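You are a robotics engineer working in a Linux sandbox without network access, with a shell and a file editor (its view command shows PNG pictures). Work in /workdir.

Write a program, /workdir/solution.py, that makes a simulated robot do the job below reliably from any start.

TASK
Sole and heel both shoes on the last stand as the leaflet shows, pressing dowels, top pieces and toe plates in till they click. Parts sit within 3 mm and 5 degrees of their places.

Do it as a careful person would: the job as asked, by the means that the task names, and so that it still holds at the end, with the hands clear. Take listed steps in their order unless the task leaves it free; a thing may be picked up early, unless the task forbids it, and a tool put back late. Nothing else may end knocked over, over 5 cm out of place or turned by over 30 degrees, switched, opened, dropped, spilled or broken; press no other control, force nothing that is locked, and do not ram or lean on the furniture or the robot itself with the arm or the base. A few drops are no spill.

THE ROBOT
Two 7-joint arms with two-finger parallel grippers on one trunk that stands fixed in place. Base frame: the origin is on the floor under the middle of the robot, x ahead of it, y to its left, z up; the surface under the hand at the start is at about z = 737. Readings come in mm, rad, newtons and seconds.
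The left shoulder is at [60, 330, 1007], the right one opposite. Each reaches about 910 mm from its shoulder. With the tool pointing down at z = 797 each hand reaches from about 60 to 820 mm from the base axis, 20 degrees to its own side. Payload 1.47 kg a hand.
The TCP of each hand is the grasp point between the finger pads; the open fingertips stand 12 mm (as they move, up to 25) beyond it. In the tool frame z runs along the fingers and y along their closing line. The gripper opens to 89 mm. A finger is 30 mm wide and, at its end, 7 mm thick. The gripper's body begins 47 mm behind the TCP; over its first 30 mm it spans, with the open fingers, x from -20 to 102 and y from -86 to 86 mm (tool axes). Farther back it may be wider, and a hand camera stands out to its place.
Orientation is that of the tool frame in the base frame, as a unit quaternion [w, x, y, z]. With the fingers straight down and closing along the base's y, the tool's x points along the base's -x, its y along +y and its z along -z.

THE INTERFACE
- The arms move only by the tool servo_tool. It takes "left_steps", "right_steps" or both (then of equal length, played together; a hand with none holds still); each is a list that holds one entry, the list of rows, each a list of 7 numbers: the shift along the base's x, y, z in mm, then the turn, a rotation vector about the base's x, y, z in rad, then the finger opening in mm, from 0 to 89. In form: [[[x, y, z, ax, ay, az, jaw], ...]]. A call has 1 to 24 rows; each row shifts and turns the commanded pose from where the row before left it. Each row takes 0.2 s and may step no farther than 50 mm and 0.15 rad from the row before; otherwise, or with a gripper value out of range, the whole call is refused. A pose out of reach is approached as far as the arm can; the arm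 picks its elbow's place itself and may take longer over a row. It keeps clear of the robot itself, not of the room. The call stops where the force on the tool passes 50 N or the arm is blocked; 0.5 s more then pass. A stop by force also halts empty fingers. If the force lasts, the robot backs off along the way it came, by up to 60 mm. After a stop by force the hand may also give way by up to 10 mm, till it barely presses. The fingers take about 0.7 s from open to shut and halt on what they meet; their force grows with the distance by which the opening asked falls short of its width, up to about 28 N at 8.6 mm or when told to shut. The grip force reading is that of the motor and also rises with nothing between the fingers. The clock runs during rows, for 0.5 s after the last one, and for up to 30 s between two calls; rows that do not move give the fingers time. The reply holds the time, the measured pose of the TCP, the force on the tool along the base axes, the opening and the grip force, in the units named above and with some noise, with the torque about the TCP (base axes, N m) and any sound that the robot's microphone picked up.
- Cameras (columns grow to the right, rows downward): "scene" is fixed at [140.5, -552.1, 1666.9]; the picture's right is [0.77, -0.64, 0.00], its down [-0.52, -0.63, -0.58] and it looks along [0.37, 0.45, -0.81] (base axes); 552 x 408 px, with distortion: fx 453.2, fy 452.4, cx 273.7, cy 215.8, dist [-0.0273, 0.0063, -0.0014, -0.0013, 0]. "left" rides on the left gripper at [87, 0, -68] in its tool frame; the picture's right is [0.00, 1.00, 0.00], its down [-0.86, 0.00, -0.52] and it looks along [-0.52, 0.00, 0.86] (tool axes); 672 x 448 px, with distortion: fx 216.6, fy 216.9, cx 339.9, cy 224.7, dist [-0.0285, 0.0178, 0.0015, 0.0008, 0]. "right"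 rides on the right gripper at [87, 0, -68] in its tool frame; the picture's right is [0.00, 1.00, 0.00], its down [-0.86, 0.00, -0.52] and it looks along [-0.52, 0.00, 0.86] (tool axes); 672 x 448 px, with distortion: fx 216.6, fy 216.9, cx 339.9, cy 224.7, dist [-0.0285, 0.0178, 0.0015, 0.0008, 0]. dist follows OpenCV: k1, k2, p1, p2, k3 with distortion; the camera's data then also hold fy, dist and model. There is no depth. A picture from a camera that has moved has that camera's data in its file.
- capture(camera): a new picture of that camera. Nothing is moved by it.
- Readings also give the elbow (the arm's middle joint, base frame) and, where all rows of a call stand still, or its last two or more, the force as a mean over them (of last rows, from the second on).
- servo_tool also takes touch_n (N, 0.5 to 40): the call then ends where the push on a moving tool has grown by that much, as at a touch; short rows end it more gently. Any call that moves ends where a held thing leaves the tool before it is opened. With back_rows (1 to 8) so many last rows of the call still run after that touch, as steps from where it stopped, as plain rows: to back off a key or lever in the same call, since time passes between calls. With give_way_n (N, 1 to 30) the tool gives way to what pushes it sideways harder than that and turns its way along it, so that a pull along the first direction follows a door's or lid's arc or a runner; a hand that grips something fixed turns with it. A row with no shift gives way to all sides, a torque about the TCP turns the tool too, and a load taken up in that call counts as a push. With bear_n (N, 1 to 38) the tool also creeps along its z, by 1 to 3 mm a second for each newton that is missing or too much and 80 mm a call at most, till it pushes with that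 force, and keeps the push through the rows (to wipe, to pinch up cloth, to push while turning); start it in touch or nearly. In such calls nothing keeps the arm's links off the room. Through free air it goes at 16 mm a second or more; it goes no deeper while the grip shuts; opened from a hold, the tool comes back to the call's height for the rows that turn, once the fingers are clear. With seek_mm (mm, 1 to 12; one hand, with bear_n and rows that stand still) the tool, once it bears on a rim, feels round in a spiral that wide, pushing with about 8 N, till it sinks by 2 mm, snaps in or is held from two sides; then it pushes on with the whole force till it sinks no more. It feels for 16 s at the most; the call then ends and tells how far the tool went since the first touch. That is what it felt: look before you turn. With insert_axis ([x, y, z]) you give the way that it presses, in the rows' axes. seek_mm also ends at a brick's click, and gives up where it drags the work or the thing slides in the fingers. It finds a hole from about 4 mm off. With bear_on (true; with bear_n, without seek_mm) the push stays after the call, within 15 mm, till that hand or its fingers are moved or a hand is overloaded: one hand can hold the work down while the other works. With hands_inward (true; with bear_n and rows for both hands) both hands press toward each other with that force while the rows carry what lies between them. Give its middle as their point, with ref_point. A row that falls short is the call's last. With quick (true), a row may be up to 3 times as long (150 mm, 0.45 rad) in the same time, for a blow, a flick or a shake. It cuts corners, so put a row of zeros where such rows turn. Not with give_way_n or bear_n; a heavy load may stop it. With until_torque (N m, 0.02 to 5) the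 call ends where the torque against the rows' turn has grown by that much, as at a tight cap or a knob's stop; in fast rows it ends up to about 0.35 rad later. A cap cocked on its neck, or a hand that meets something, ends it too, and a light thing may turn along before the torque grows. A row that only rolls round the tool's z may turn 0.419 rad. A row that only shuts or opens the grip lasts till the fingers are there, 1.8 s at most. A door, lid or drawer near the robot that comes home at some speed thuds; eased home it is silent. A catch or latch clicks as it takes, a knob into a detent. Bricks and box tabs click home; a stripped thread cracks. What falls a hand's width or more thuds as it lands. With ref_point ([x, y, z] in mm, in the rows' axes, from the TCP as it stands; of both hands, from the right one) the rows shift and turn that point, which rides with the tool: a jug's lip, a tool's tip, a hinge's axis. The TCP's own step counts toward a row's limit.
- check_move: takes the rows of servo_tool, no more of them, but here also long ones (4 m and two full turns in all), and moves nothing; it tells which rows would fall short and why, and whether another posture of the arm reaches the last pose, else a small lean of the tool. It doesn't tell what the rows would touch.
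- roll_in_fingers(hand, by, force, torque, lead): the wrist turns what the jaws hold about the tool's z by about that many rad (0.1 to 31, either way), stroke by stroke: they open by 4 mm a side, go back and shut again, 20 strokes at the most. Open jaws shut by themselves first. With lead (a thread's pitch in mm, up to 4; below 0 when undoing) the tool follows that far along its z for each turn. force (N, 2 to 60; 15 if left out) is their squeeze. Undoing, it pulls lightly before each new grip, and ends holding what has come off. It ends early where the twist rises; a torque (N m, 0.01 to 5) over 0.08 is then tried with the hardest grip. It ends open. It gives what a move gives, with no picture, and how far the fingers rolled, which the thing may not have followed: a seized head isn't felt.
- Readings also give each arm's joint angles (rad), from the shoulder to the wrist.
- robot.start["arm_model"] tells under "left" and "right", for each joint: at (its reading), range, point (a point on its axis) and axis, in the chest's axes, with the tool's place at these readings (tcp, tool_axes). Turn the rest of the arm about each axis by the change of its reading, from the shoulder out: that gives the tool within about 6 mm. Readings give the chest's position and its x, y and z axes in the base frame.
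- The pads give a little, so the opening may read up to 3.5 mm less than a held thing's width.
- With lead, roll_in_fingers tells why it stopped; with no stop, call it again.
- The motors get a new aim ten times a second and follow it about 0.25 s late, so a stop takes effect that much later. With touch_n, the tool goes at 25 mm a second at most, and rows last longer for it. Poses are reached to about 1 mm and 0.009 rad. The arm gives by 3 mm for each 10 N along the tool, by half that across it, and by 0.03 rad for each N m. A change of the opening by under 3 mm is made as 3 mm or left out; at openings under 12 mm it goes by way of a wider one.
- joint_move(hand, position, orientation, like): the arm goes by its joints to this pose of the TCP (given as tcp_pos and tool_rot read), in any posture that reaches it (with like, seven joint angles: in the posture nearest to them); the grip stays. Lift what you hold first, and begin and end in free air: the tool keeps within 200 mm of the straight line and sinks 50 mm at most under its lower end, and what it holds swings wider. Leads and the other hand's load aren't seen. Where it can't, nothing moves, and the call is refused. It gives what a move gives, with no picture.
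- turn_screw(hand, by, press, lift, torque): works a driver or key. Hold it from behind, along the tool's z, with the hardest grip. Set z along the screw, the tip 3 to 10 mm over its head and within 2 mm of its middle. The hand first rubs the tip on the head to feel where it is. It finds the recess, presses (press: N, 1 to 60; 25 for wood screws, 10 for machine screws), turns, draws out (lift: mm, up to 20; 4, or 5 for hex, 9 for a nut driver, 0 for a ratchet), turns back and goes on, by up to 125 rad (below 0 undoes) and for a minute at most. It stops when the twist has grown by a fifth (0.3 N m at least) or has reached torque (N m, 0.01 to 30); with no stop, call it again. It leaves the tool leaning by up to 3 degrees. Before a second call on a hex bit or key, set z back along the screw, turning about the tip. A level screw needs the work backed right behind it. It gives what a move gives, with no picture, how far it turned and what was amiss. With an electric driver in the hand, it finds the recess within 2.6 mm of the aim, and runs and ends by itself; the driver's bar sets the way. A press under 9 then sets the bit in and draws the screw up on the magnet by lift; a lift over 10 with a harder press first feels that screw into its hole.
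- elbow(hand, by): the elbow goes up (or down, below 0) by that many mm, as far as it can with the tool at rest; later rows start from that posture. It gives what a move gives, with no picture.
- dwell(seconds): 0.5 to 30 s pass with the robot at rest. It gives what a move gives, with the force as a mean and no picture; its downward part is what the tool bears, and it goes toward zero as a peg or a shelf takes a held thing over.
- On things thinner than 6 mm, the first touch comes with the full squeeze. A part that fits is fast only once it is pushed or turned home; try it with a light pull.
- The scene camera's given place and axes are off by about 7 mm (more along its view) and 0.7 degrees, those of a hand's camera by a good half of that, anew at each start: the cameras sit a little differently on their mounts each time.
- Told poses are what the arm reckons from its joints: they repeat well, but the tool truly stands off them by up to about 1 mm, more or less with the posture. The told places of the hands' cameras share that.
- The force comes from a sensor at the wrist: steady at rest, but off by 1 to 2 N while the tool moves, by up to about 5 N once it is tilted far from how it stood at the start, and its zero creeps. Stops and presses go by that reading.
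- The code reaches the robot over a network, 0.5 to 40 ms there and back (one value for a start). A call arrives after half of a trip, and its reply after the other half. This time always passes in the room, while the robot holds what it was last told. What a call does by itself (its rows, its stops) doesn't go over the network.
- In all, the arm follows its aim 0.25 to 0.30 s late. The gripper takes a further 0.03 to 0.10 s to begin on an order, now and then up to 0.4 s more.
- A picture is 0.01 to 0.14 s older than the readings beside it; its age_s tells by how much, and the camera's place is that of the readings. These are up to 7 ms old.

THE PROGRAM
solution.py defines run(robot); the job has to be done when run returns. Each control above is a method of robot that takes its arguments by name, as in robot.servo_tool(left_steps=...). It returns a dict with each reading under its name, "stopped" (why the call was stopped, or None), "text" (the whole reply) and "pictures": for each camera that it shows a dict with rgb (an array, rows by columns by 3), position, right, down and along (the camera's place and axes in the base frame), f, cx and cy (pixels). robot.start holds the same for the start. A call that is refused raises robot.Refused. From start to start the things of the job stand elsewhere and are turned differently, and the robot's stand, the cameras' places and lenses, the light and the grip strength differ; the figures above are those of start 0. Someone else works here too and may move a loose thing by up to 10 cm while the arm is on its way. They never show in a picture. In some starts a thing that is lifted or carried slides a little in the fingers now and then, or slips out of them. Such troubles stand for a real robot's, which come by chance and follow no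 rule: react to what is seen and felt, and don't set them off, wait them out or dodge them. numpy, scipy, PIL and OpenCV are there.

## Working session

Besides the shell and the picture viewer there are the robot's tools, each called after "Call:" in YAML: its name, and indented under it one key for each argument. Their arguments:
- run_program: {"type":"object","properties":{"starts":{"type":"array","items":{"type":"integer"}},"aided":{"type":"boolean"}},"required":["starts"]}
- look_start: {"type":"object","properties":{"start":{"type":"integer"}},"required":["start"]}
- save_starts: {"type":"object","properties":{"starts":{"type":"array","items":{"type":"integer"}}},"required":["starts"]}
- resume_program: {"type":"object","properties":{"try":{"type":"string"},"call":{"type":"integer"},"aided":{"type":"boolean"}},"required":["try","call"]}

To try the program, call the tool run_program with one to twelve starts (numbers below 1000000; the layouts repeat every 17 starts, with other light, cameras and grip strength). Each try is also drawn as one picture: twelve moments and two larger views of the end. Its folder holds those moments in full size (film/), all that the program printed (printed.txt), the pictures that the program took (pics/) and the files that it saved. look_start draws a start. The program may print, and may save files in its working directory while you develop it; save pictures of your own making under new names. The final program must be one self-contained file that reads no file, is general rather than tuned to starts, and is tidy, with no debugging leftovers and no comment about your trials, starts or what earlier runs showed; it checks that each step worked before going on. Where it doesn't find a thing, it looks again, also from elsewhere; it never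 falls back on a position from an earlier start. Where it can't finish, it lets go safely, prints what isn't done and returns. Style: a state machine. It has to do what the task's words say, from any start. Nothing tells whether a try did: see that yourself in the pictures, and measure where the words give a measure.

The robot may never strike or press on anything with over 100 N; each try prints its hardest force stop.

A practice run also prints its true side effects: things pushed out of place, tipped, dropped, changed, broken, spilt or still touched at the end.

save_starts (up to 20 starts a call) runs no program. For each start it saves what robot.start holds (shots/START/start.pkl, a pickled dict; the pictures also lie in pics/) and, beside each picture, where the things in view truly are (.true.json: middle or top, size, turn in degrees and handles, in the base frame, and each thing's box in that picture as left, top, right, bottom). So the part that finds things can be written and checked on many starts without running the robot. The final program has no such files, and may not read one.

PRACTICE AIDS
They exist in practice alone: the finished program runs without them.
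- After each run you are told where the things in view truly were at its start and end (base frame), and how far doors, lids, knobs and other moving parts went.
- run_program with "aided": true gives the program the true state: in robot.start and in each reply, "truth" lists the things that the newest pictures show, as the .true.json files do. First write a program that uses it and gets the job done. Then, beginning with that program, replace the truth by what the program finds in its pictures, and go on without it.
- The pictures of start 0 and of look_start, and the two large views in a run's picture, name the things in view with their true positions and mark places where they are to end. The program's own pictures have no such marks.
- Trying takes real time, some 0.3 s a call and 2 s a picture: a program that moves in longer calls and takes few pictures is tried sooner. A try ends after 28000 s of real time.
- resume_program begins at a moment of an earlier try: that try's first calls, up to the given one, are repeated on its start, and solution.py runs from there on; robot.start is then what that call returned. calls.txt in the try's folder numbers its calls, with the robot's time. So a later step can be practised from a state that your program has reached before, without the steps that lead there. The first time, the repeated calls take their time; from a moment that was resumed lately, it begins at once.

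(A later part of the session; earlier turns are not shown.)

```bash
cd /workdir && cat src/f_job.py
```

```text
# ---------------------------------------------------------------- the job

# A step of the leaflet on one shoe: the part's place in the shoe's axes, how far it slides along
# its z to get there, and whether it has to click.
Step = namedtuple("Step", "side shape place entry clicks")

# Where to look for a missing part: a point in the stand's axes, and the camera's lean from there.
SEARCH_ROUND = [
    ((130, 90, -115), (0, 1.2)), ((130, -90, -115), (0, -1.2)), ((60, 450, -115), (0, 0)),
    ((60, -450, -115), (0, 0)), ((300, 130, -115), (0, 0)), ((260, -200, -115), (0, 0)),
    ((-40, 200, -115), (0, 0)), ((-40, -200, -115), (0, 0)), ((270, 420, -115), (0, 0)),
    ((220, -450, -115), (0, 0)), ((-40, 0, -115), (-0.4, 0)), ((210, 0, -115), (0.7, 0)),
    ((100, 0, 12), (0, 0)), ((130, 280, -110), (0, 0)), ((110, -280, -110), (0, 0))]
MOST_SETBACKS = 9                         # in any one step


def leaflet_steps():
    """Every step, on both shoes before the next; the shoes take turns to be first."""

    def stages(side):
        toe = frame(TOE_HOLE[0], MIRROR[side] * TOE_HOLE[1], RISE + 9)
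        return [[Step(side, SHANK, frame(87, 0, rise(87), pitch=-SLOPE), 3.5, False)],
                [Step(side, CORKS[side], frame(z=RISE), 4.0, False)],
                [Step(side, DOWEL, frame(x, 0, 7), 13.0, True) for x in DOWEL_HOLES],
                [Step(side, SOLES[side], frame(z=5), 27.0, False)],
                [Step(side, DARK_LIFT, frame(z=11), 22.0, False)],
                [Step(side, PALE_LIFT, frame(z=17), 16.0, False)],
                [Step(side, DARK_LIFT, frame(z=23), 10.0, False)],
                [Step(side, TOP_PIECE, frame(z=32), 4.5, True)],
                [Step(side, TOE_PLATE, toe, 12.0, True)]]

    steps = []
    for number, (right, left) in enumerate(zip(stages("right"), stages("left"))):
        steps += left + right if number % 2 else right + left
    return steps


class Job:
    """The state machine: each state is a method that returns the next state."""

    def __init__(self, robot):
        self.link = Link(robot)
        self.arms = {side: Arm(self.link, side) for side in ("left", "right")}
        self.steps = leaflet_steps()
        self.bench = self.arm = self.hold = None
        self.errand = None                # what is to be done with the part once it is gripped
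        self.held = None                  # the pose of the part in the tool's axes
        self.place = None                 # where it is to be inserted, in the shoe's axes
        self.target = None                # the same in the base frame, as last seen
        self.failures = []                # the hold of each setback in this step
        self.visited = []                 # the eye points from which its part has been looked for
        self.unsurveyed = []              # the sides of the bench that have to be looked over
        self.presses = 0

    def run(self, state):
        while state:
            try:
                state = state()
            except Setback as setback:
                print("Setback:", setback)
                state = self.recover

    # -- helpers

    @property
    def step(self):
        return self.steps[0]

    @property
    def part(self):
        return self.hold.part

    @property
    def shoe(self):
        return shoe_on(self.arm.stand, self.step.side)

    @property
    def normal(self):
        return (self.shoe @ self.step.place)[:3, 2]

    @property
    def entry(self):
        """The pose down to which the part is brought in the fingers."""
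        return self.shoe @ self.step.place @ frame(z=min(self.step.entry, 7) - 1)

    @property
    def soled(self):
        return any(part.shape is SOLES[self.step.side] for part in self.bench.fitted)

    def loose(self, shape):
        return [part for part in self.bench.loose if part.shape is shape]

    def missing(self):
        """The shapes of which fewer are known than needed."""
        needed = [step.shape for step in self.steps]
        return [shape for shape in dict.fromkeys(needed) if len(self.loose(shape)) < needed.count(shape)]

    def holding(self):
        """Whether the part is in the fingers; in a makeshift grip it may have turned to a narrower side."""
        if self.held is None:
            return False
        grip = self.hold.grip
        return (grip.width - 5.5 if grip.at else 3) < self.arm.opening < grip.width + 3.5

    def times_failed(self, hold):
        return sum((other.arm, other.grip[:3], other.manner[:2]) == (hold.arm, hold.grip[:3], hold.manner[:2])
                   for other in self.failures if other)

    def travel(self, goal, arm=None, step=32.0):
        arm = arm or self.arm
        carrying = arm is self.arm and self.held is not None
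        load = apply(self.held, self.part.shape.cloud[::3]) if carrying else None
        obstacles = self.bench.obstacles(self.part if carrying else None)
        for _ in range(3):
            arm.aim = arm.tool
            stopped = arm.move(route(arm, goal, obstacles, load), step, rest=1)
            push = arm.reading("contact_force")
            if norm(push) > 8:
                arm.move([shifted(arm.tool, 15 * unit(push))])
                raise Setback("the hand has met something")
            if step > 30:
                arm.raise_elbow()
            if stopped and "fell short" not in stopped:
                raise Setback(stopped)
            if arm.miss(goal) < 8:
                return
        rest = self.rest_pose(arm)
        arm.move([arm.within_reach(shifted(arm.tool, max(rest[2, 3] - arm.tool[2, 3], 0) * UP))], touch_n=6)
        if clearance(arm, arm.tool, arm.jaw, obstacles, load) > 70:
            arm.unwind(rest)
        raise Setback("the arm does not get there")

    def rest_pose(self, arm):
        return frame(*arm.shoulder[:2] + [310, 0], self.bench.level + 290) @ DOWN

    def park(self, arm):
        self.travel(self.rest_pose(arm), arm)

    def use(self, arm):
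        if self.arm not in (None, arm):
            self.park(self.arm)
        self.arm = arm

    def look(self):
        return self.arm.look(self.bench.fixtures())

    def scan(self, point, distance, direction=UP):
        """Two views of a point from either side of a direction, or none where the arm can't."""
        arm = self.arm
        aside = unit(np.cross(UP, point - arm.shoulder + 1e4 * direction))
        tools = [viewpoint(arm, point, point + distance * unit(direction + way * aside),
                           self.bench.obstacles()) for way in (-0.25, 0.25)]
        if any(tool is None for tool in tools):
            return []
        arm.jaw, views = WIDE_OPEN, []
        for tool in sorted(tools, key=lambda t: norm(t[:3, 3] - arm.tool[:3, 3])):
            self.travel(tool)
            views.append(self.look())
        return views

    def next_lookout(self):
        """The point and the eye of the next look for the step's part: leads first, then a round."""
        bench, shape = self.bench, self.step.shape
        known = [part for part in bench.loose + bench.fitted if part.shape is shape]
        leads = ((lead.point, lead.point + lead.distance * open_side(lead.point, bench.fixtures()))
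                 for lead in bench.leads if lead.shape is shape
                 and all(norm(lead.point - part.centre) > 25 for part in known))
        rounds = (apply(bench.stand, [point, point + distance * unit(np.r_[lean, 1.0])])
                  for distance in (230, 300) for point, lean in SEARCH_ROUND)
        for point, eye in itertools.chain(leads, rounds):
            if all(norm(eye - other) > 45 for other in self.visited):
                return point, eye
        return None

    def errands(self, part):
        """What may be done with a part, the shortest detour first: its cost, its kind and the ways."""
        shape, entry, arms, obstacles = part.shape, self.entry, self.arms.values(), self.bench.obstacles(part)
        takes = takes_by(shape.grips, arms, part)
        yield 0, "insert", ways_to_hold(takes, part, obstacles, [entry])
        if shape is not DOWEL:
            rolled = takes_by(shape.grips, arms, part, (-7, -4, 4, 7))
            yield 40, "insert", ways_to_hold(rolled, part, obstacles, [entry])
        if shape not in SOLES.values():
            ball, heel = self.shoe @ frame(160, 0, RISE + 5 * self.soled), self.shoe @ frame(16, 0, 32)
            stops = stopovers(arms, part, obstacles, entry, [ball, heel] if shape is TOE_PLATE else [ball])
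            yield 120, "set down", ways_to_hold(takes, part, obstacles, stops)
            if shape is TOE_PLATE:
                askew = [entry @ frame(yaw=yaw) for yaw in range(45, 360, 45)]
                yield 180, "insert", ways_to_hold(takes, part, obstacles, askew)
            takes = list(makeshift_takes(arms, part, obstacles))
            yield 180, "set down", ways_to_hold(takes, part, obstacles, stops)
            rest = min(shape.rests, key=lambda pitch: tilt_of(part.pose @ frame(pitch=-pitch)))
            stops = [shifted(shape.lying(ball, yaw, rest), 4 * UP) for yaw in range(0, 360, 45)]
            yield 280, "set down", ways_to_hold(takes, part, obstacles, stops)
        if isinstance(shape, Sheet):
            yield 280, "slide", ways_to_slide(arms, part, obstacles, entry)

    def seen_shoe(self, view, pose):
        """The shoe's pose as a view shows it, in which the part is at the given pose."""
        side, soled = self.step.side, self.soled
        view.hide([apply(pose, self.part.shape.cloud)])
        mark, offset = (SOLES[side], frame(z=5)) if soled else (SHOES[side], frame())
        seen = fit(mark, [view], self.shoe @ offset, [1, 1, 0.6, 0.2, 0.2, 1 if soled else 0.3], 3)
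        return seen.pose @ inverse(offset) if seen.quality > 0.75 and seen.seen > 0.2 else self.shoe

    def lose_part(self):
        """Forget where the part is, and look for it first where it may have fallen."""
        bench, part = self.bench, self.part
        if self.held is not None:
            part.pose, self.held = self.arm.tool @ self.held, None
        high, low = np.r_[part.centre[:2], bench.stand[2, 3] + 15], np.r_[part.centre[:2], bench.level + 12]
        leads = [Lead(part.shape, low, 200), Lead(part.shape, low, 290)]
        if part.centre[2] > high[2] - 30 and bench.fixtures().distance(high[None]) < 60:
            leads.insert(0, Lead(part.shape, high, 170))
        bench.loose.remove(part)
        bench.leads, self.visited = leads + bench.leads, []

    def let_go(self):
        self.part.pose, self.held = self.arm.tool @ self.held, None
        self.arm.let_go(self.hold.opening)
        self.arm.draw_back(self.hold.grip.bite + 16)

    def lay_down(self, pose):
        """Bring the part over a pose, lower it till it touches, and let it go."""
        arm, goal = self.arm, pose @ inverse(self.held)
        self.travel(arm.within_reach(shifted(goal, 30 * UP)))
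        arm.settle(shifted(goal, 20 * UP), touch_n=4)
        arm.move([shifted(goal, -8 * UP)], step=1.5, touch_n=4)
        self.let_go()

    # -- states

    def find_stand(self):
        """Find the shoes in the hand cameras' pictures; where they don't show, look from elsewhere."""
        sightings = []
        for arm in self.arms.values():
            if self.failures:
                shift = [220 + 25 * len(self.failures), 130 * MIRROR[arm.side], 80]
                arm.move(arm.sweep(arm.tool, shifted(DOWN, arm.shoulder + shift)), rest=1)
            view = arm.look()
            plane = frame(550, 0, arm.shoulder[2] - 140)
            sightings += [fit(STAND, [view], guess, [20, 20, 15, 0.7, 0.7, 8], 14)
                          for guess in sheet_guesses(STAND, view, plane, 330, np.arange(0, 360, 6), 2)]
        best = max(sightings, key=lambda s: s.quality, default=None)
        if best is None or best.quality < 0.65:
            raise Setback("the shoes are not in sight")
        self.bench = Bench(frame(*best.pose[:3, 3], yaw_of(best.pose)))
        self.arm = self.arms["right"]
        return self.calibrate

    def calibrate(self):
        """Look at the shoes from four sides and touch one, to learn how the camera truly sits."""
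        arm = next(arm for arm in self.arms.values() if arm.stand is None)
        self.use(arm)
        stand, sightings = self.bench.stand, []
        bearing = np.degrees(np.arctan2(*(stand[:3, 3] - arm.shoulder)[1::-1]))
        arm.jaw = WIDE_OPEN
        for x, y, twist, pitch in ((20, 80, 100, 0), (160, 60, 0, -25), (90, 0, -100, -20), (20, -10, 0, 0)):
            point = apply(shoe_on(stand, arm.side), (x, MIRROR[arm.side] * y, 0))
            tool = frame(yaw=bearing + MIRROR[arm.side] * twist, pitch=pitch) @ DOWN
            self.travel(arm.within_reach(shifted(tool, point - apply(tool, (10, 0, 125)))))
            view = arm.look()
            seen = fit(STAND, [view], stand, [15, 15, 15, 1, 1, 3], 16)
            seen = fit(STAND, [view], seen.pose, [15, 15, 15, 1, 1, 3], 5)
            if seen.quality > 0.7:
                sightings.append((view, find_edges(view, STAND, seen.pose, 2)))
        if len(sightings) < 3:
            raise Setback("the shoes are not seen well enough")
        arm.fix, stand = calibrate(sightings, arm.fix, stand, None)
        self.bench.stand = stand
        arm.jaw = 0.0
        touch = frame(*apply(shoe_on(stand, arm.side), (15, 0, tip_reach(0))), bearing) @ DOWN
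        self.travel(shifted(touch, 9 * UP))
        touched = arm.move([shifted(touch, -8 * UP)], step=1.2, touch_n=3)
        felt = arm.tool[2, 3] - tip_reach(0)
        arm.draw_back(40)
        if not touched:
            raise Setback("the shoe is not felt where it is seen")
        arm.fix, arm.stand = calibrate(sightings, arm.fix, stand, felt)
        self.bench.stand = arm.stand
        self.unsurveyed.append(arm.side)
        return self.find

    def survey(self):
        """Find the leaflet, the mat and the parts on one side of the bench."""
        side, bench = self.unsurveyed.pop(), self.bench
        self.use(self.arms[side])
        point = apply(bench.stand, (120, -MIRROR[side] * 290, RAIL_HEIGHT - SHOE_HEIGHT))
        views = self.scan(point, 310)
        if views:
            bench.note_leaflet(views)
            bench.note_parts({shape for shape, _ in mat_places(side)} - {DOWEL}, views, point, 330)
            bench.note_mat(side)
            bench.note_parts([DOWEL, TOE_PLATE], views, point, 330)
        return self.find

    def find(self):
        if self.unsurveyed:
            return self.survey
        if any(arm.stand is None for arm in self.arms.values()):
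            return self.calibrate
        if self.step.shape in self.missing() and self.next_lookout():
            return self.search
        return self.plan if self.loose(self.step.shape) else self.give_up

    def search(self):
        point, eye = self.next_lookout()
        self.visited.append(eye)
        self.use(min(self.arms.values(), key=lambda arm: norm(eye - arm.shoulder)))
        views = self.scan(point, norm(eye - point), unit(eye - point))
        if views:
            self.bench.note_parts(self.missing(), views, point, 200)
        return self.find

    def plan(self):
        """Choose a part, where to bring it and how to hold it."""
        shape, bench = self.step.shape, self.bench
        parts = self.loose(shape)
        parts = [part for part in parts if part.centre[2] > bench.level + 80] or parts
        best, self.hold = np.inf, None
        for part in parts:
            for detour, errand, holds in self.errands(part):
                for hold in holds if detour < best else []:
                    cost = detour + hold.cost + 40 * self.times_failed(hold)
                    if cost < best:
                        best, self.hold, self.errand = cost, hold, errand
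                if best < detour + 140:
                    break
        if self.hold is None:
            for part in parts:
                bench.loose.remove(part)
                bench.leads.insert(0, Lead(shape, part.centre, 170))
            self.visited = []
            raise Setback(f"there is no way to take the {shape.name}")
        self.part.pose = self.hold.pick
        self.place = self.step.place @ inverse(self.entry) @ self.hold.put
        self.use(self.hold.arm)
        return self.approach

    def approach(self):
        """Look at the part from beside its grip and from just over it."""
        arm, hold, part = self.arm, self.hold, self.part
        arm.jaw = hold.opening
        lookouts = [arm.within_reach(part.pose @ hold.tool @ frame(*shift)) for shift in (
            (-45, 55, -55), (-45, -55, -55), (0, 55, -70), (0, -55, -70), (-60, 0, -90), (0, 0, -70))]
        self.travel(max(lookouts, key=lambda tool: (
            arm.strain(tool) < np.inf, min(10, clearance(arm, tool, arm.jaw, self.bench.obstacles())))))
        views = [self.look()]
        seen = fit(part.shape, views, part.pose, [5, 5, 2, 1, 1, 8], 5)
        if seen.quality > 0.6:
            self.travel(arm.within_reach(seen.pose @ hold.tool @ frame(z=-hold.grip.bite - 14)), step=14)
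            views.append(self.look())
            seen = fit_resting(part.shape, views, seen.pose, 3)
        if seen.quality <= 0.6:
            self.lose_part()
            raise Setback(f"the {part.shape.name} is not where it was")
        part.pose = seen.pose
        if angle_between(seen.pose[:3, 2], hold.pick[:3, 2]) > 20:
            self.hold = None
            raise Setback(f"the {part.shape.name} does not lie as it seemed to")
        self.hold = hold._replace(pick=seen.pose)
        return self.slide if self.errand == "slide" else self.grasp

    def grasp(self):
        """Grip the part and lift it: straight up, unless something hangs over it."""
        arm, hold = self.arm, self.hold
        if arm.settle(hold.pick @ hold.tool, touch_n=5) and arm.miss(hold.pick @ hold.tool) > 0.6 * hold.grip.bite:
            arm.draw_back(10)
            raise Setback("the fingers do not get round the part")
        self.held = inverse(arm.tool) @ hold.pick
        self.held[1, 3] = inverse(hold.tool)[1, 3]
        arm.grip(hold.grip.width if hold.grip.at else 0)
        if self.holding():
            obstacles = self.bench.obstacles(self.part)
            lifts = [arm.within_reach(shifted(arm.tool @ frame(z=-back), (30 - 0.8 * back) * UP)) for back in (0, 15, 30)]
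            arm.move([max(lifts, key=lambda tool: min(2, clearance(arm, tool, arm.opening, obstacles)))], step=8)
        if not self.holding():
            raise Setback("the grip has missed")
        return self.carry

    def slide(self):
        """Push the part along the bench with shut fingers; its mat may be dragged along."""
        arm, hold, part, bench = self.arm, self.hold, self.part, self.bench
        way = (part.shape.centre(hold.put) - part.centre) * [1, 1, 0]
        arm.grip(0)
        if arm.move([hold.pick @ hold.tool], step=2, touch_n=3):
            arm.draw_back(1)
        arm.move([shifted(arm.aim, way)], step=3, touch_n=10)
        arm.draw_back(20)
        part.pose = shifted(part.pose, way)
        for side, mat in bench.mats.items():
            if norm(mat[:3, 3] - part.centre) < 220 + part.shape.radius:
                bench.loose = [other for other in bench.loose
                               if other is part or abs(apply(inverse(mat), other.centre)).max() > 165]
                self.unsurveyed.append(side)
        return self.start_afresh

    def carry(self):
        if self.errand != "insert":
            return self.set_down
        over = shifted(self.shoe @ self.place, (self.step.entry + 16) * self.normal)
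        self.travel(self.arm.within_reach(over @ inverse(self.held)))
        return self.align

    def set_down(self):
        self.lay_down(self.hold.put)
        return self.start_afresh

    def start_afresh(self):
        self.lose_part()
        self.hold = None
        return self.recover

    def align(self):
        """See how the part sits in the fingers and where its place is, in one picture."""
        arm, shape = self.arm, self.part.shape
        view = self.look()
        if not self.holding():
            raise Setback(f"the {shape.name} has left the fingers")
        if shape is not DOWEL:
            pose, axes = arm.tool @ self.held, arm.tool[:3, :3]
            firm = fit(shape, [view], pose, [0.15, 0.05, 0.15, 0.2, 0.2, 0.6], 1.5, axes)
            slid = fit(shape, [view], pose, [4, 0.3, 1.5, 1, 6, 3], 7, axes)
            seen = firm if firm.quality > slid.quality - 0.12 else slid
            if seen is slid: print("slid", shape.centre(slid.pose) - shape.centre(pose), turn_vector(slid.pose @ inverse(pose)))  # DEBUG
            if seen.quality < 0.5:
                raise Setback(f"the {shape.name} sits badly in the fingers")
            self.held = inverse(arm.tool) @ seen.pose
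        self.target = self.seen_shoe(view, arm.tool @ self.held) @ self.place
        return self.insert

    def insert(self):
        """Lower the part into its place; feel round for the hole where it stays on the rim."""
        arm, step, normal = self.arm, self.step, self.normal
        goal = self.target @ inverse(self.held)
        pegged, enough = step.entry > 4, 7.3 if step.shape is DOWEL else 3.0

        def short():
            return (arm.tool - goal)[:3, 3] @ normal

        def stuck():
            return pegged and short() > enough and self.holding()

        self.link.clicks = self.presses = 0
        arm.settle(shifted(goal, (step.entry + 2.5) * normal), touch_n=6)
        arm.move([shifted(goal, (step.entry - 5) * normal)], step=1, touch_n=4)
        for _ in range(2):
            if stuck():
                arm.move([shifted(goal, -3 * normal)], step=2, touch_n=8)
        if stuck() and short() < step.entry - 2:
            print("wiggle", round(short(), 1))  # DEBUG
            arm.bear(11)
            arm.bear(1)
        if stuck() and short() > step.entry - 6:
            print("seek", round(short(), 1))  # DEBUG
            arm.move([], rest=3, bear_n=10, seek_mm=5 if short() > step.entry - 2 else 2, insert_axis=(-normal).tolist())
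            arm.bear(1)
        print("short", self.part.shape.name, round(short(), 1))  # DEBUG
        if not self.holding() or short() > (0.75 * step.entry if pegged else step.entry + 4):
            arm.draw_back(step.entry + 10)
            raise Setback(f"the {step.shape.name} does not go in")
        return self.release

    def release(self):
        part = self.part
        self.let_go()
        if part.shape is not DOWEL:
            return self.inspect
        if self.hold.grip is not DOWEL.grips[0]:
            part.pose = self.target
            holds = ways_to_hold(takes_by(DOWEL.grips[:1], [self.arm], part), part, self.bench.fixtures(), [part.pose])
            self.hold = min(holds, key=lambda hold: hold.cost, default=self.hold)
            self.target = DOWEL.twin_near(self.target, self.hold.put)
        return self.press

    def inspect(self):
        """See where the part has come to lie; one that lies far off is taken up again."""
        part, shape = self.part, self.part.shape
        if shape is TOE_PLATE:
            views = self.scan(part.centre, 150) or [self.look()]
            seen = max((fit(shape, views, self.target @ frame(z=1, yaw=yaw), [2, 2, 2, 0.3, 0.3, 10], 4)
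                        for yaw in (0, -15, 15)), key=lambda s: s.quality)
        else:
            views = [self.look()]
            seen = fit(shape, views, self.target, [3, 3, 2, 0.3, 0.3, 4], 5)
        self.target = shape.twin_near(self.seen_shoe(views[-1], seen.pose) @ self.step.place, seen.pose)
        print("seen", round(seen.quality, 2), shape.centre(seen.pose) - shape.centre(self.target), turn_vector(seen.pose @ inverse(self.target)))  # DEBUG
        if seen.quality < (0.78 - 0.04 * len(self.failures) if shape is TOE_PLATE else 0.5) and not self.link.clicks:
            self.lose_part()
            raise Setback(f"the {shape.name} is not in its place")
        part.pose = seen.pose
        askew = abs(yaw_of(inverse(self.target) @ seen.pose))
        if shape is TOE_PLATE and askew > 2.0 + 0.3 * len(self.failures):
            self.hold = None
            raise Setback(f"the {shape.name} sits askew")
        return self.press

    def press(self):
        """Press the part home with the fingertips, and feel how high it stands."""
        arm, part, hold, clicks = self.arm, self.part, self.hold, self.step.clicks
        spread = 0.0 if clicks else max(hold.grip.width - 18, 0)
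        home = self.target @ tool_on(part.shape, hold.grip._replace(width=spread, bite=0.1), hold.manner)

        def height():
            return (arm.tool - home)[:3, 3] @ self.normal

        if height() < 8:
            arm.draw_back(14 - height())
        arm.jaw = spread
        if arm.miss(home) > 35 or norm(turn_vector(home @ inverse(arm.tool))) > 15:
            self.travel(arm.within_reach(shifted(home, 18 * UP)))
        arm.move([shifted(home, 14 * UP)], rest=4)
        arm.aim = blend(arm.aim, arm.tool, 0.8)
        arm.move([shifted(home, -6 * UP)], step=2, touch_n=4)
        print("before", round(height(), 1))  # DEBUG
        if clicks and height() > -2:
            arm.push_till_click()
            if arm.load: print("pressed", self.link.clicks, arm.load, round(height(), 1))  # DEBUG
        elif height() > 1.2:
            dragged = self.target @ inverse(part.pose) @ arm.tool
            dragged = shifted(dragged, (arm.tool - dragged)[2, 3] * UP)
            spiral = [shifted(dragged, apply(frame(yaw=yaw), (1.5 + yaw / 340, 0, 0))) for yaw in range(0, 720, 45)]
            arm.load = 3 + 4 * self.presses
            arm.move([dragged, *spiral, dragged], step=3, bear_n=arm.load, insert_axis=[0, 0, -1])
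            print("rubbed", round(height(), 1))  # DEBUG
        felt = height()
        arm.draw_back(14)
        if (self.link.clicks and felt < 2.2) if clicks else felt < 1.2:
            return self.next_step
        self.presses += 1
        if felt < -2:
            self.lose_part()
        if felt < -2 or self.presses > 2:
            raise Setback(f"the {part.shape.name} does not go home")
        arm.jaw = hold.opening
        arm.move([arm.within_reach(shifted(home, 22 * UP))], rest=3)
        return self.press if part.shape is DOWEL else self.inspect

    def next_step(self):
        self.part.pose = self.shoe @ self.step.place
        self.bench.loose.remove(self.part)
        self.bench.fitted.append(self.part)
        self.steps.pop(0)
        self.hold, self.failures, self.visited = None, [], []
        return self.find if self.steps else self.finish

    def recover(self):
        """Go on from where a setback has left things."""
        self.failures.append(self.hold)
        if len(self.failures) > MOST_SETBACKS:
            return self.give_up
        if self.holding():
            if self.times_failed(self.hold) % 2 == 0:
                self.hold, self.errand = self.hold._replace(put=self.hold.pick), "set down"
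            return self.carry
        if self.held is not None:
            self.let_go()
            self.lose_part()
        self.hold = None
        return self.find if self.bench else self.find_stand

    def give_up(self):
        print("Not done:", ", ".join(f"{step.shape.name} ({step.side} shoe)" for step in self.steps))
        if self.holding():
            with contextlib.suppress(Setback):
                self.lay_down(self.hold.pick)
        if self.holding():
            with contextlib.suppress(Setback):
                self.arm.aim = self.arm.tool
                self.arm.move([shifted(self.arm.tool, -200 * UP)], step=4, touch_n=4)
                self.let_go()
        return self.finish

    def finish(self):
        with contextlib.suppress(Setback):
            if self.arm:
                self.park(self.arm)
        return None


def run(robot):
    job = Job(robot)
    job.run(job.find_stand)
```

```bash
cd /workdir && cat src/e_bench.py
```

```text
# ---------------------------------------------------------------- the bench, and planning on it

LEANS = (0, 8, -8, 16, -16, 24, -24, 32, -32, 40, -40, 48, -48, 56, -56)
CHANCE = np.random.default_rng(0)

# How the tool sits on a grip: at the part's underside or not, turned about its z, leaning about
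# the closing line, and rolled so that one finger reaches deeper than the other.
Manner = namedtuple("Manner", "under turn lean roll", defaults=[0])
# An arm's grip on a part, with the tool's pose in the part's axes.
Take = namedtuple("Take", "arm grip manner tool")
# A way to move a part: a take, the opening with which to come and go, and the part's pose where
# it is picked and where it is put.
Hold = namedtuple("Hold", "cost part arm grip manner tool opening pick put")
# Where a part of some shape may lie, and from how far to look there.
Lead = namedtuple("Lead", "shape point distance")


class Part:
    def __init__(self, shape, pose):
        self.shape, self.pose = shape, pose

    @property
    def centre(self):
        return self.shape.centre(self.pose)


def shoe_on(stand, side):
    return stand @ frame(y=-MIRROR[side] * SHOE_SPACING / 2)


class Bench:
    """Where things are, as far as they have been seen."""

    def __init__(self, stand):
        self.stand, self.leaflet, self.mats = stand, None, {}
        self.loose, self.fitted, self.leads = [], [], []

    @property
    def level(self):
        return self.stand[2, 3] - SHOE_HEIGHT

    def boxes(self):
        foot = self.stand @ frame(z=-SHOE_HEIGHT)
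        boxes = [box(foot, *corners) for corners in ROOM_BLOCKS]
        for side in MIRROR:
            shoe = shoe_on(self.stand, side)
            boxes += sole_boxes(shoe, MIRROR[side], 32)
            boxes += [box(shoe, (x0, -y, -10), (x1, y, -depth)) for x0, x1, y, depth in SHOE_BLOCKS]
        for side, mat in self.mats.items():
            boxes += [box(mat, (x0, MIRROR[side] * y0, -20), (x1, MIRROR[side] * y1, z))
                      for x0, x1, y0, y1, z in MAT_BLOCKS]
        if self.leaflet is not None:
            boxes.append(box(self.leaflet, LEAFLET.low - 12 * UP, LEAFLET.high))
        return boxes + [b for part in self.fitted for b in part.shape.boxes(part.pose)]

    def fixtures(self):
        return Obstacles(self.boxes())

    def obstacles(self, but=None):
        return Obstacles(self.boxes() + [b for part in self.loose if part is not but
                                         for b in part.shape.boxes(part.pose)])

    def locate(self, shape, views, near, radius):
        """The things of a shape that a pair of views shows round a point, the surest first."""
        sightings = []
        if isinstance(shape, Solid):
            fixtures = self.fixtures()
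            for spot in solid_spots(shape, views):
                for guess in solid_guesses(shape, views, spot) if norm((spot - near)[:2]) < radius else []:
                    seen = fit_resting(shape, views, guess, 3)
                    if fixtures.distance(apply(seen.pose, shape.core)).min() > -3:
                        sightings.append(seen._replace(
                            quality=seen.quality + 0.4 * (cover(shape, views, seen.pose) - 0.5)))
        else:
            plane = frame(*near[:2], near[2] + shape.thick / 2)
            for view in views:
                for guess in sheet_guesses(shape, view, plane, radius, np.arange(0, 360, 10), 3):
                    guess = fit(shape, [view], guess, [15, 15, 12, 4, 4, 15], shape.radius / 8 + 2)
                    if guess.quality > 0.35:
                        guess = fit(shape, views, guess.pose, [15] * 6, 5)
                        sightings.append(fit_resting(shape, views, guess.pose, 3))
        found = []
        for sighting in sorted(sightings, key=lambda s: -s.quality):
            part = Part(shape, sighting.pose)
            part.q = sighting.quality, sighting.seen  # DEBUG
            if sighting.quality > 0.78 and sighting.seen > 0.4 and all(
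                    norm(part.centre - other.centre) > 20 for other in found):
                found.append(part)
        return found

    def note_parts(self, shapes, views, near, radius):
        """Add the parts that the views show, and leads to small ones that they only hint at."""

        def distinct(part, other):
            small = isinstance(part.shape, Solid) and isinstance(other.shape, Solid)
            return norm(part.centre - other.centre) > (20 if small else 5 if other in self.fitted else 14)

        for shape in sorted(shapes, key=lambda s: -s.radius):
            for view in views:
                view.obstacles = self.obstacles() if isinstance(shape, Solid) else self.fixtures()
            for part in self.locate(shape, views, near, radius):
                if all(distinct(part, other) for other in self.loose + self.fitted):
                    self.loose.append(part)
            if shape is TOE_PLATE:
                self.leads += [Lead(shape, point, 180) for view in views
                               for point in patches(shape, view) if norm(point - near) < radius]

    def note_mat(self, side):
        """Find a mat from the parts on their rests; its empty rests are leads."""

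        def empty(mat):
            places = [(shape, shape.centre(mat @ pose)) for shape, pose in mat_places(side)]
            return [Lead(shape, point, 200) for shape, point in places
                    if not any(part.shape is shape and norm(part.centre - point) < 9 for part in self.loose)]

        mats = [part.pose @ inverse(pose) for part in self.loose
                for shape, pose in mat_places(side) if shape is part.shape]
        mats = [frame(*mat[:2, 3], self.level, yaw_of(mat)) for mat in mats]
        mat = min(mats, key=lambda m: len(empty(m)), default=None)
        if mat is not None and len(empty(mat)) < 6:
            self.mats[side] = mat
            self.leads += empty(mat)

    def note_leaflet(self, views):
        seen = fit(LEAFLET, views, leaflet_guess(views, self.level), [20, 20, 2, 2, 2, 6], 20)
        if seen.quality > 0.7 and seen.seen > 0.25:
            self.leaflet = seen.pose


def clearance(arm, tool, opening, obstacles, load=None):
    """The least gap between the obstacles and the hand with its load (points in the tool's axes)."""
    middles, radii = arm.balls(tool, opening)
    gap = (obstacles.distance(middles) - radii).min()
    return gap if load is None else min(gap, obstacles.distance(apply(tool, load)).min())


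def route(arm, goal, obstacles, load):
    """Poses that take the tool to the goal, by the lowest way that clears the obstacles."""

    def gap(pose):
        return clearance(arm, pose, arm.jaw, obstacles, load)

    def margin(poses):
        """How much room is to spare along a path; less is asked for near its ends."""
        spare = np.inf
        for a, b in zip(poses, poses[1:]):
            for share in np.linspace(0, 1, int(norm(b[:3, 3] - a[:3, 3]) / 15) + 2)[1:]:
                pose = blend(a, b, share)
                asked = min(room + 0.08 * norm(pose[:3, 3] - end[:3, 3]) for end, room in ends)
                spare = min(spare, gap(pose) - min(asked, 14))
        return spare

    def way_out(pose):
        """The pose, or the nearest one beside it, from which the hand can rise."""
        shifts = [np.zeros(3)] + [apply(frame(yaw=yaw), (far, 0, 5)) for far in (25, 55, 90, 140)
                                  for yaw in range(0, 360, 45)]
        for shift in shifts:
            beside = arm.within_reach(shifted(pose, shift))
            if margin([pose, beside, raised(beside, pose[2, 3] + 200)]) > -14:
                return beside
        return pose

    def raised(pose, z):
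        return arm.within_reach(shifted(pose, (z - pose[2, 3]) * UP))

    start = arm.tool
    ends = [(end, min(gap(end), 6) - 2) for end in (start, goal)]
    best = arm.sweep(start, goal)
    spare = margin([start] + best)
    if spare < 0:
        first, last = way_out(start), way_out(goal)
        for z in max(start[2, 3], goal[2, 3]) + np.arange(0, 230, 25):
            over = raised(first, z)
            path = [first, over] + arm.sweep(over, raised(last, z)) + [last, goal]
            room = margin([start] + path)
            if room > min(spare + 1.5, 0):
                best, spare = path, room
            if spare >= 0 or z > arm.shoulder[2] + 60:
                break
    return best


def open_side(point, obstacles):
    """The direction, as near the vertical as may be, from which what is round a point is in sight."""
    points = point + grid((-25, 0, 25), (-25, 0, 25), (14,))
    directions = [apply(frame(yaw=yaw, pitch=lean), UP) for lean in (0, 20, 35, 50) for yaw in range(0, 360, 45)]
    return min(directions, key=lambda direction: np.sum(obstacles.free_share(point + 180 * direction, points) < 1))


def viewpoint(arm, point, eye, obstacles):
    """The easiest pose of the tool in which its camera looks at a point from about eye."""
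    choices = []
    for yaw, off, lift in itertools.product(range(0, 360, 30), (10, 25, 40), (0, 50, 100)):
        tool = frame(yaw=yaw) @ DOWN
        sight = apply(tool @ frame(pitch=-off), UP)
        tool = turned(tool, swing(sight, point - eye - lift * UP), np.zeros(3))
        wanted = shifted(tool, eye + lift * UP - apply(tool, CAMERA))
        tool = arm.within_reach(wanted)
        cost = (arm.strain(tool) + 0.5 * (2 * abs(off - 25) + lift + norm(tool[:3, 3] - wanted[:3, 3]))
                + 0.3 * (180 - tilt_of(tool)) + 0.05 * abs(arm.twist(tool) - arm.twist(arm.tool)))
        choices.append((cost, tool))
    for cost, tool in sorted(choices, key=lambda c: c[0]):
        if cost < np.inf and clearance(arm, tool, WIDE_OPEN, obstacles) > 20:
            return tool
    return None


@functools.lru_cache(maxsize=None)
def tool_on(shape, grip, manner):
    """The tool's pose in a part's axes for a grip."""
    rotation = frame(pitch=manner.lean) @ DOWN
    pad = apply(rotation, grid(np.arange(-15, 15.1), (0,), tip_reach(grip.width) - np.arange(0, 38, 0.5)))
    depth = pad[:, 2].min() + grip.bite - pad[:, 2]
    middle = pad[(depth > 0) & (depth < shape.thick), 0].mean()
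    face = frame(*grip.at, pitch=grip.pitch) @ (shape.overturn if manner.under else frame())
    sunk = abs(np.sin(np.radians(manner.roll))) * grip.width / 2
    return (face @ frame(z=-sunk, yaw=grip.yaw - 90 + manner.turn, roll=manner.roll)
            @ shifted(rotation, [-middle, 0, -grip.bite - pad[:, 2].min()]))


def takes_by(grips, arms, part, rolls=(0,)):
    """All the ways in which the tools can sit on these grips of a part."""
    under = all(tilt_of(part.pose @ twin) > 110 for twin in part.shape.twins)
    manners = [Manner(under, *angles) for angles in itertools.product((0, 180), LEANS, rolls)]
    return [Take(arm, grip, manner, tool_on(part.shape, grip, manner))
            for arm, grip, manner in itertools.product(arms, grips, manners)]


def makeshift_takes(arms, part, obstacles):
    """Takes of a part that lies in a tight place: good enough to move it, but not to fit it."""
    points = apply(part.pose, part.shape.cloud)

    def pinch(yaw, lean, roll, aside, bite):
        """The tool's pose, and the line between the two points of contact in its axes."""
        attitude = frame(yaw=yaw, roll=roll) @ frame(pitch=lean) @ DOWN
        local = points @ attitude[:3, :3]
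        a, b = (np.average(local, 0, np.exp(5 * (y - y.max()))) for y in (-local[:, 1], local[:, 1]))
        depth = max(a[2], b[2]) + bite - tip_reach(min(b[1] - a[1], WIDE_OPEN))
        return attitude @ frame((a[0] + b[0]) / 2 + aside, (a[1] + b[1]) / 2, depth), b - a

    def trouble(x, arm):
        tool, line = pinch(*x)
        posture, skew = arm.posture(tool), angle_between(line, np.array([0, 1, 0]))
        gap = min(clearance(arm, shifted(tool, 2.5 * UP), min(line[1] + more, WIDE_OPEN), obstacles)
                  for more in (0, 13))
        excess = (3 - gap, 3 * (posture.stretch - FULL_STRETCH + 0.5), 22 - posture.bend, line[1] - 72,
                  abs(arm.twist(tool)) - 150, 0.5 * (skew - 25), abs(x[3]) + abs(line[0]) / 2 - 13.5)
        return 10 * np.maximum(excess, 0).sum() + 0.5 * skew + abs(x - [0, 0, 0, 0, 4]) @ [0, 0.3, 0.5, 0.7, 3]

    bounds = np.array([(-270, 270), (-60, 60), (-15, 15), (-13, 13), (2.5, 8)])
    tries = CHANCE.uniform(*bounds.T, (1200, 5))
    for arm in arms:
        for x in sorted(tries, key=functools.partial(trouble, arm=arm))[:8]:
            best = minimize(trouble, x, (arm,), "Nelder-Mead", bounds=bounds, options={
                "maxfev": 350, "initial_simplex": np.r_[[x], x - np.diag(4 * np.sign(x - bounds.mean(1)))]})
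            tool, line = pinch(*best.x)
            if best.fun < 100:
                grip = Grip(None, round(best.x[0] % 360 / 45), 0, line[1], 6.0, best.fun)
                yield Take(arm, grip, Manner(False, 0, 0), inverse(part.pose) @ tool)


def ways_to_hold(takes, part, obstacles, puts):
    """The ways to bring a part, by one of the takes, to one of the poses puts."""

    def easiest(poses):
        choices = [(np.inf, None)]
        for pose in (pose @ twin for pose in poses for twin in (shape.twins if grip.width else [frame()])):
            tilt = 180 - tilt_of(pose @ tool)
            strain = arm.strain(pose @ tool) if tilt < 66 else np.inf
            if strain == np.inf:
                continue
            gap = min(clearance(arm, shifted(pose @ tool, 2.5 * UP), jaw, obstacles) for jaw in (opening, grip.width))
            if gap > -1.5:
                room = clearance(arm, pose @ tool @ frame(z=-14), opening, obstacles)
                slant = angle_between(apply(pose @ tool, CAMERA) - shape.centre(pose), UP)
                choices.append((strain + 0.3 * tilt + 10 * max(0, 1 - gap) + 4 * max(0, 8 - room)
                                + 0.6 * max(0, slant - 55), pose))
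        return min(choices, key=lambda choice: choice[0])

    shape = part.shape
    for arm, grip, manner, tool in takes:
        opening = grip.width + (8 if shape in SOLES.values() else 13)
        pick_cost, pick = easiest([part.pose])
        put_cost, put = easiest([] if pick is None else puts)
        if put is not None:
            cost = (grip.cost + 0.6 * abs(manner.lean) + 3 * abs(manner.roll) + pick_cost + put_cost
                    + 0.1 * abs(part.centre[1] - put[1, 3])
                    + 0.08 * (abs(part.centre[1] - arm.shoulder[1]) + abs(put[1, 3] - arm.shoulder[1])))
            yield Hold(cost, part, arm, grip, manner, tool, opening, pick, put)


def cost_to_fit(arms, part, obstacles, entry):
    holds = ways_to_hold(takes_by(part.shape.grips, arms, part), part, obstacles, [entry])
    return min((hold.cost for hold in holds), default=np.inf)


def stopovers(arms, part, obstacles, entry, spots):
    """The poses in which to set a part down on one of the spots, so that it is then easy to fit."""
    shape = part.shape
    rest, *others = {TOE_PLATE: (49, 62, 75), DOWEL: (90,)}.get(
        shape, (0, 70, -70) if tilt_of(part.pose) > 90 else (0,))
    choices = []
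    for spot in spots:
        costs = [cost_to_fit(arms, Part(shape, shape.lying(spot, yaw, rest)), obstacles, entry)
                 for yaw in range(-15, 330, 30)]
        choices += zip(np.maximum(costs, np.roll(costs, -1)), itertools.repeat(spot), range(0, 360, 30))
    least = min(cost for cost, _, _ in choices)
    return [shifted(shape.lying(spot, yaw, pitch), 8 * (shape is TOE_PLATE) * UP)
            for cost, spot, yaw in choices if cost < least + 45 for pitch in (rest, *others)]


def ways_to_slide(arms, part, obstacles, entry):
    """The ways to push a sheet by its edge, with shut fingers, to where it is easy to take."""
    shape = part.shape
    for yaw in range(0, 360, 90):
        way, aside = frame(yaw=yaw)[:3, :2].T
        pose = shifted(part.pose, 40 * (part.pose[:3, :3] @ way) * [1, 1, 0])
        if (obstacles.distance(apply(pose, shape.cloud) + 5 * UP).min() < -3
                or cost_to_fit(arms, Part(shape, pose), obstacles, entry) > 130):
            continue
        for off in (0, -0.16, 0.16):
            edge = shape.rim[np.argmin(unit(shape.rim - shape.middle - off * shape.radius * aside) @ way)]
            paddle = Grip(tuple(edge - 17 * way), yaw + 90, 0, 0.0, shape.thick + 1.5, 100 * abs(off))
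            takes = [take for take in takes_by([paddle], arms, part)
                     if 0 <= (-take.manner.lean if take.manner.turn else take.manner.lean) <= 32]
            yield from ways_to_hold(takes, part, obstacles, [pose])
```

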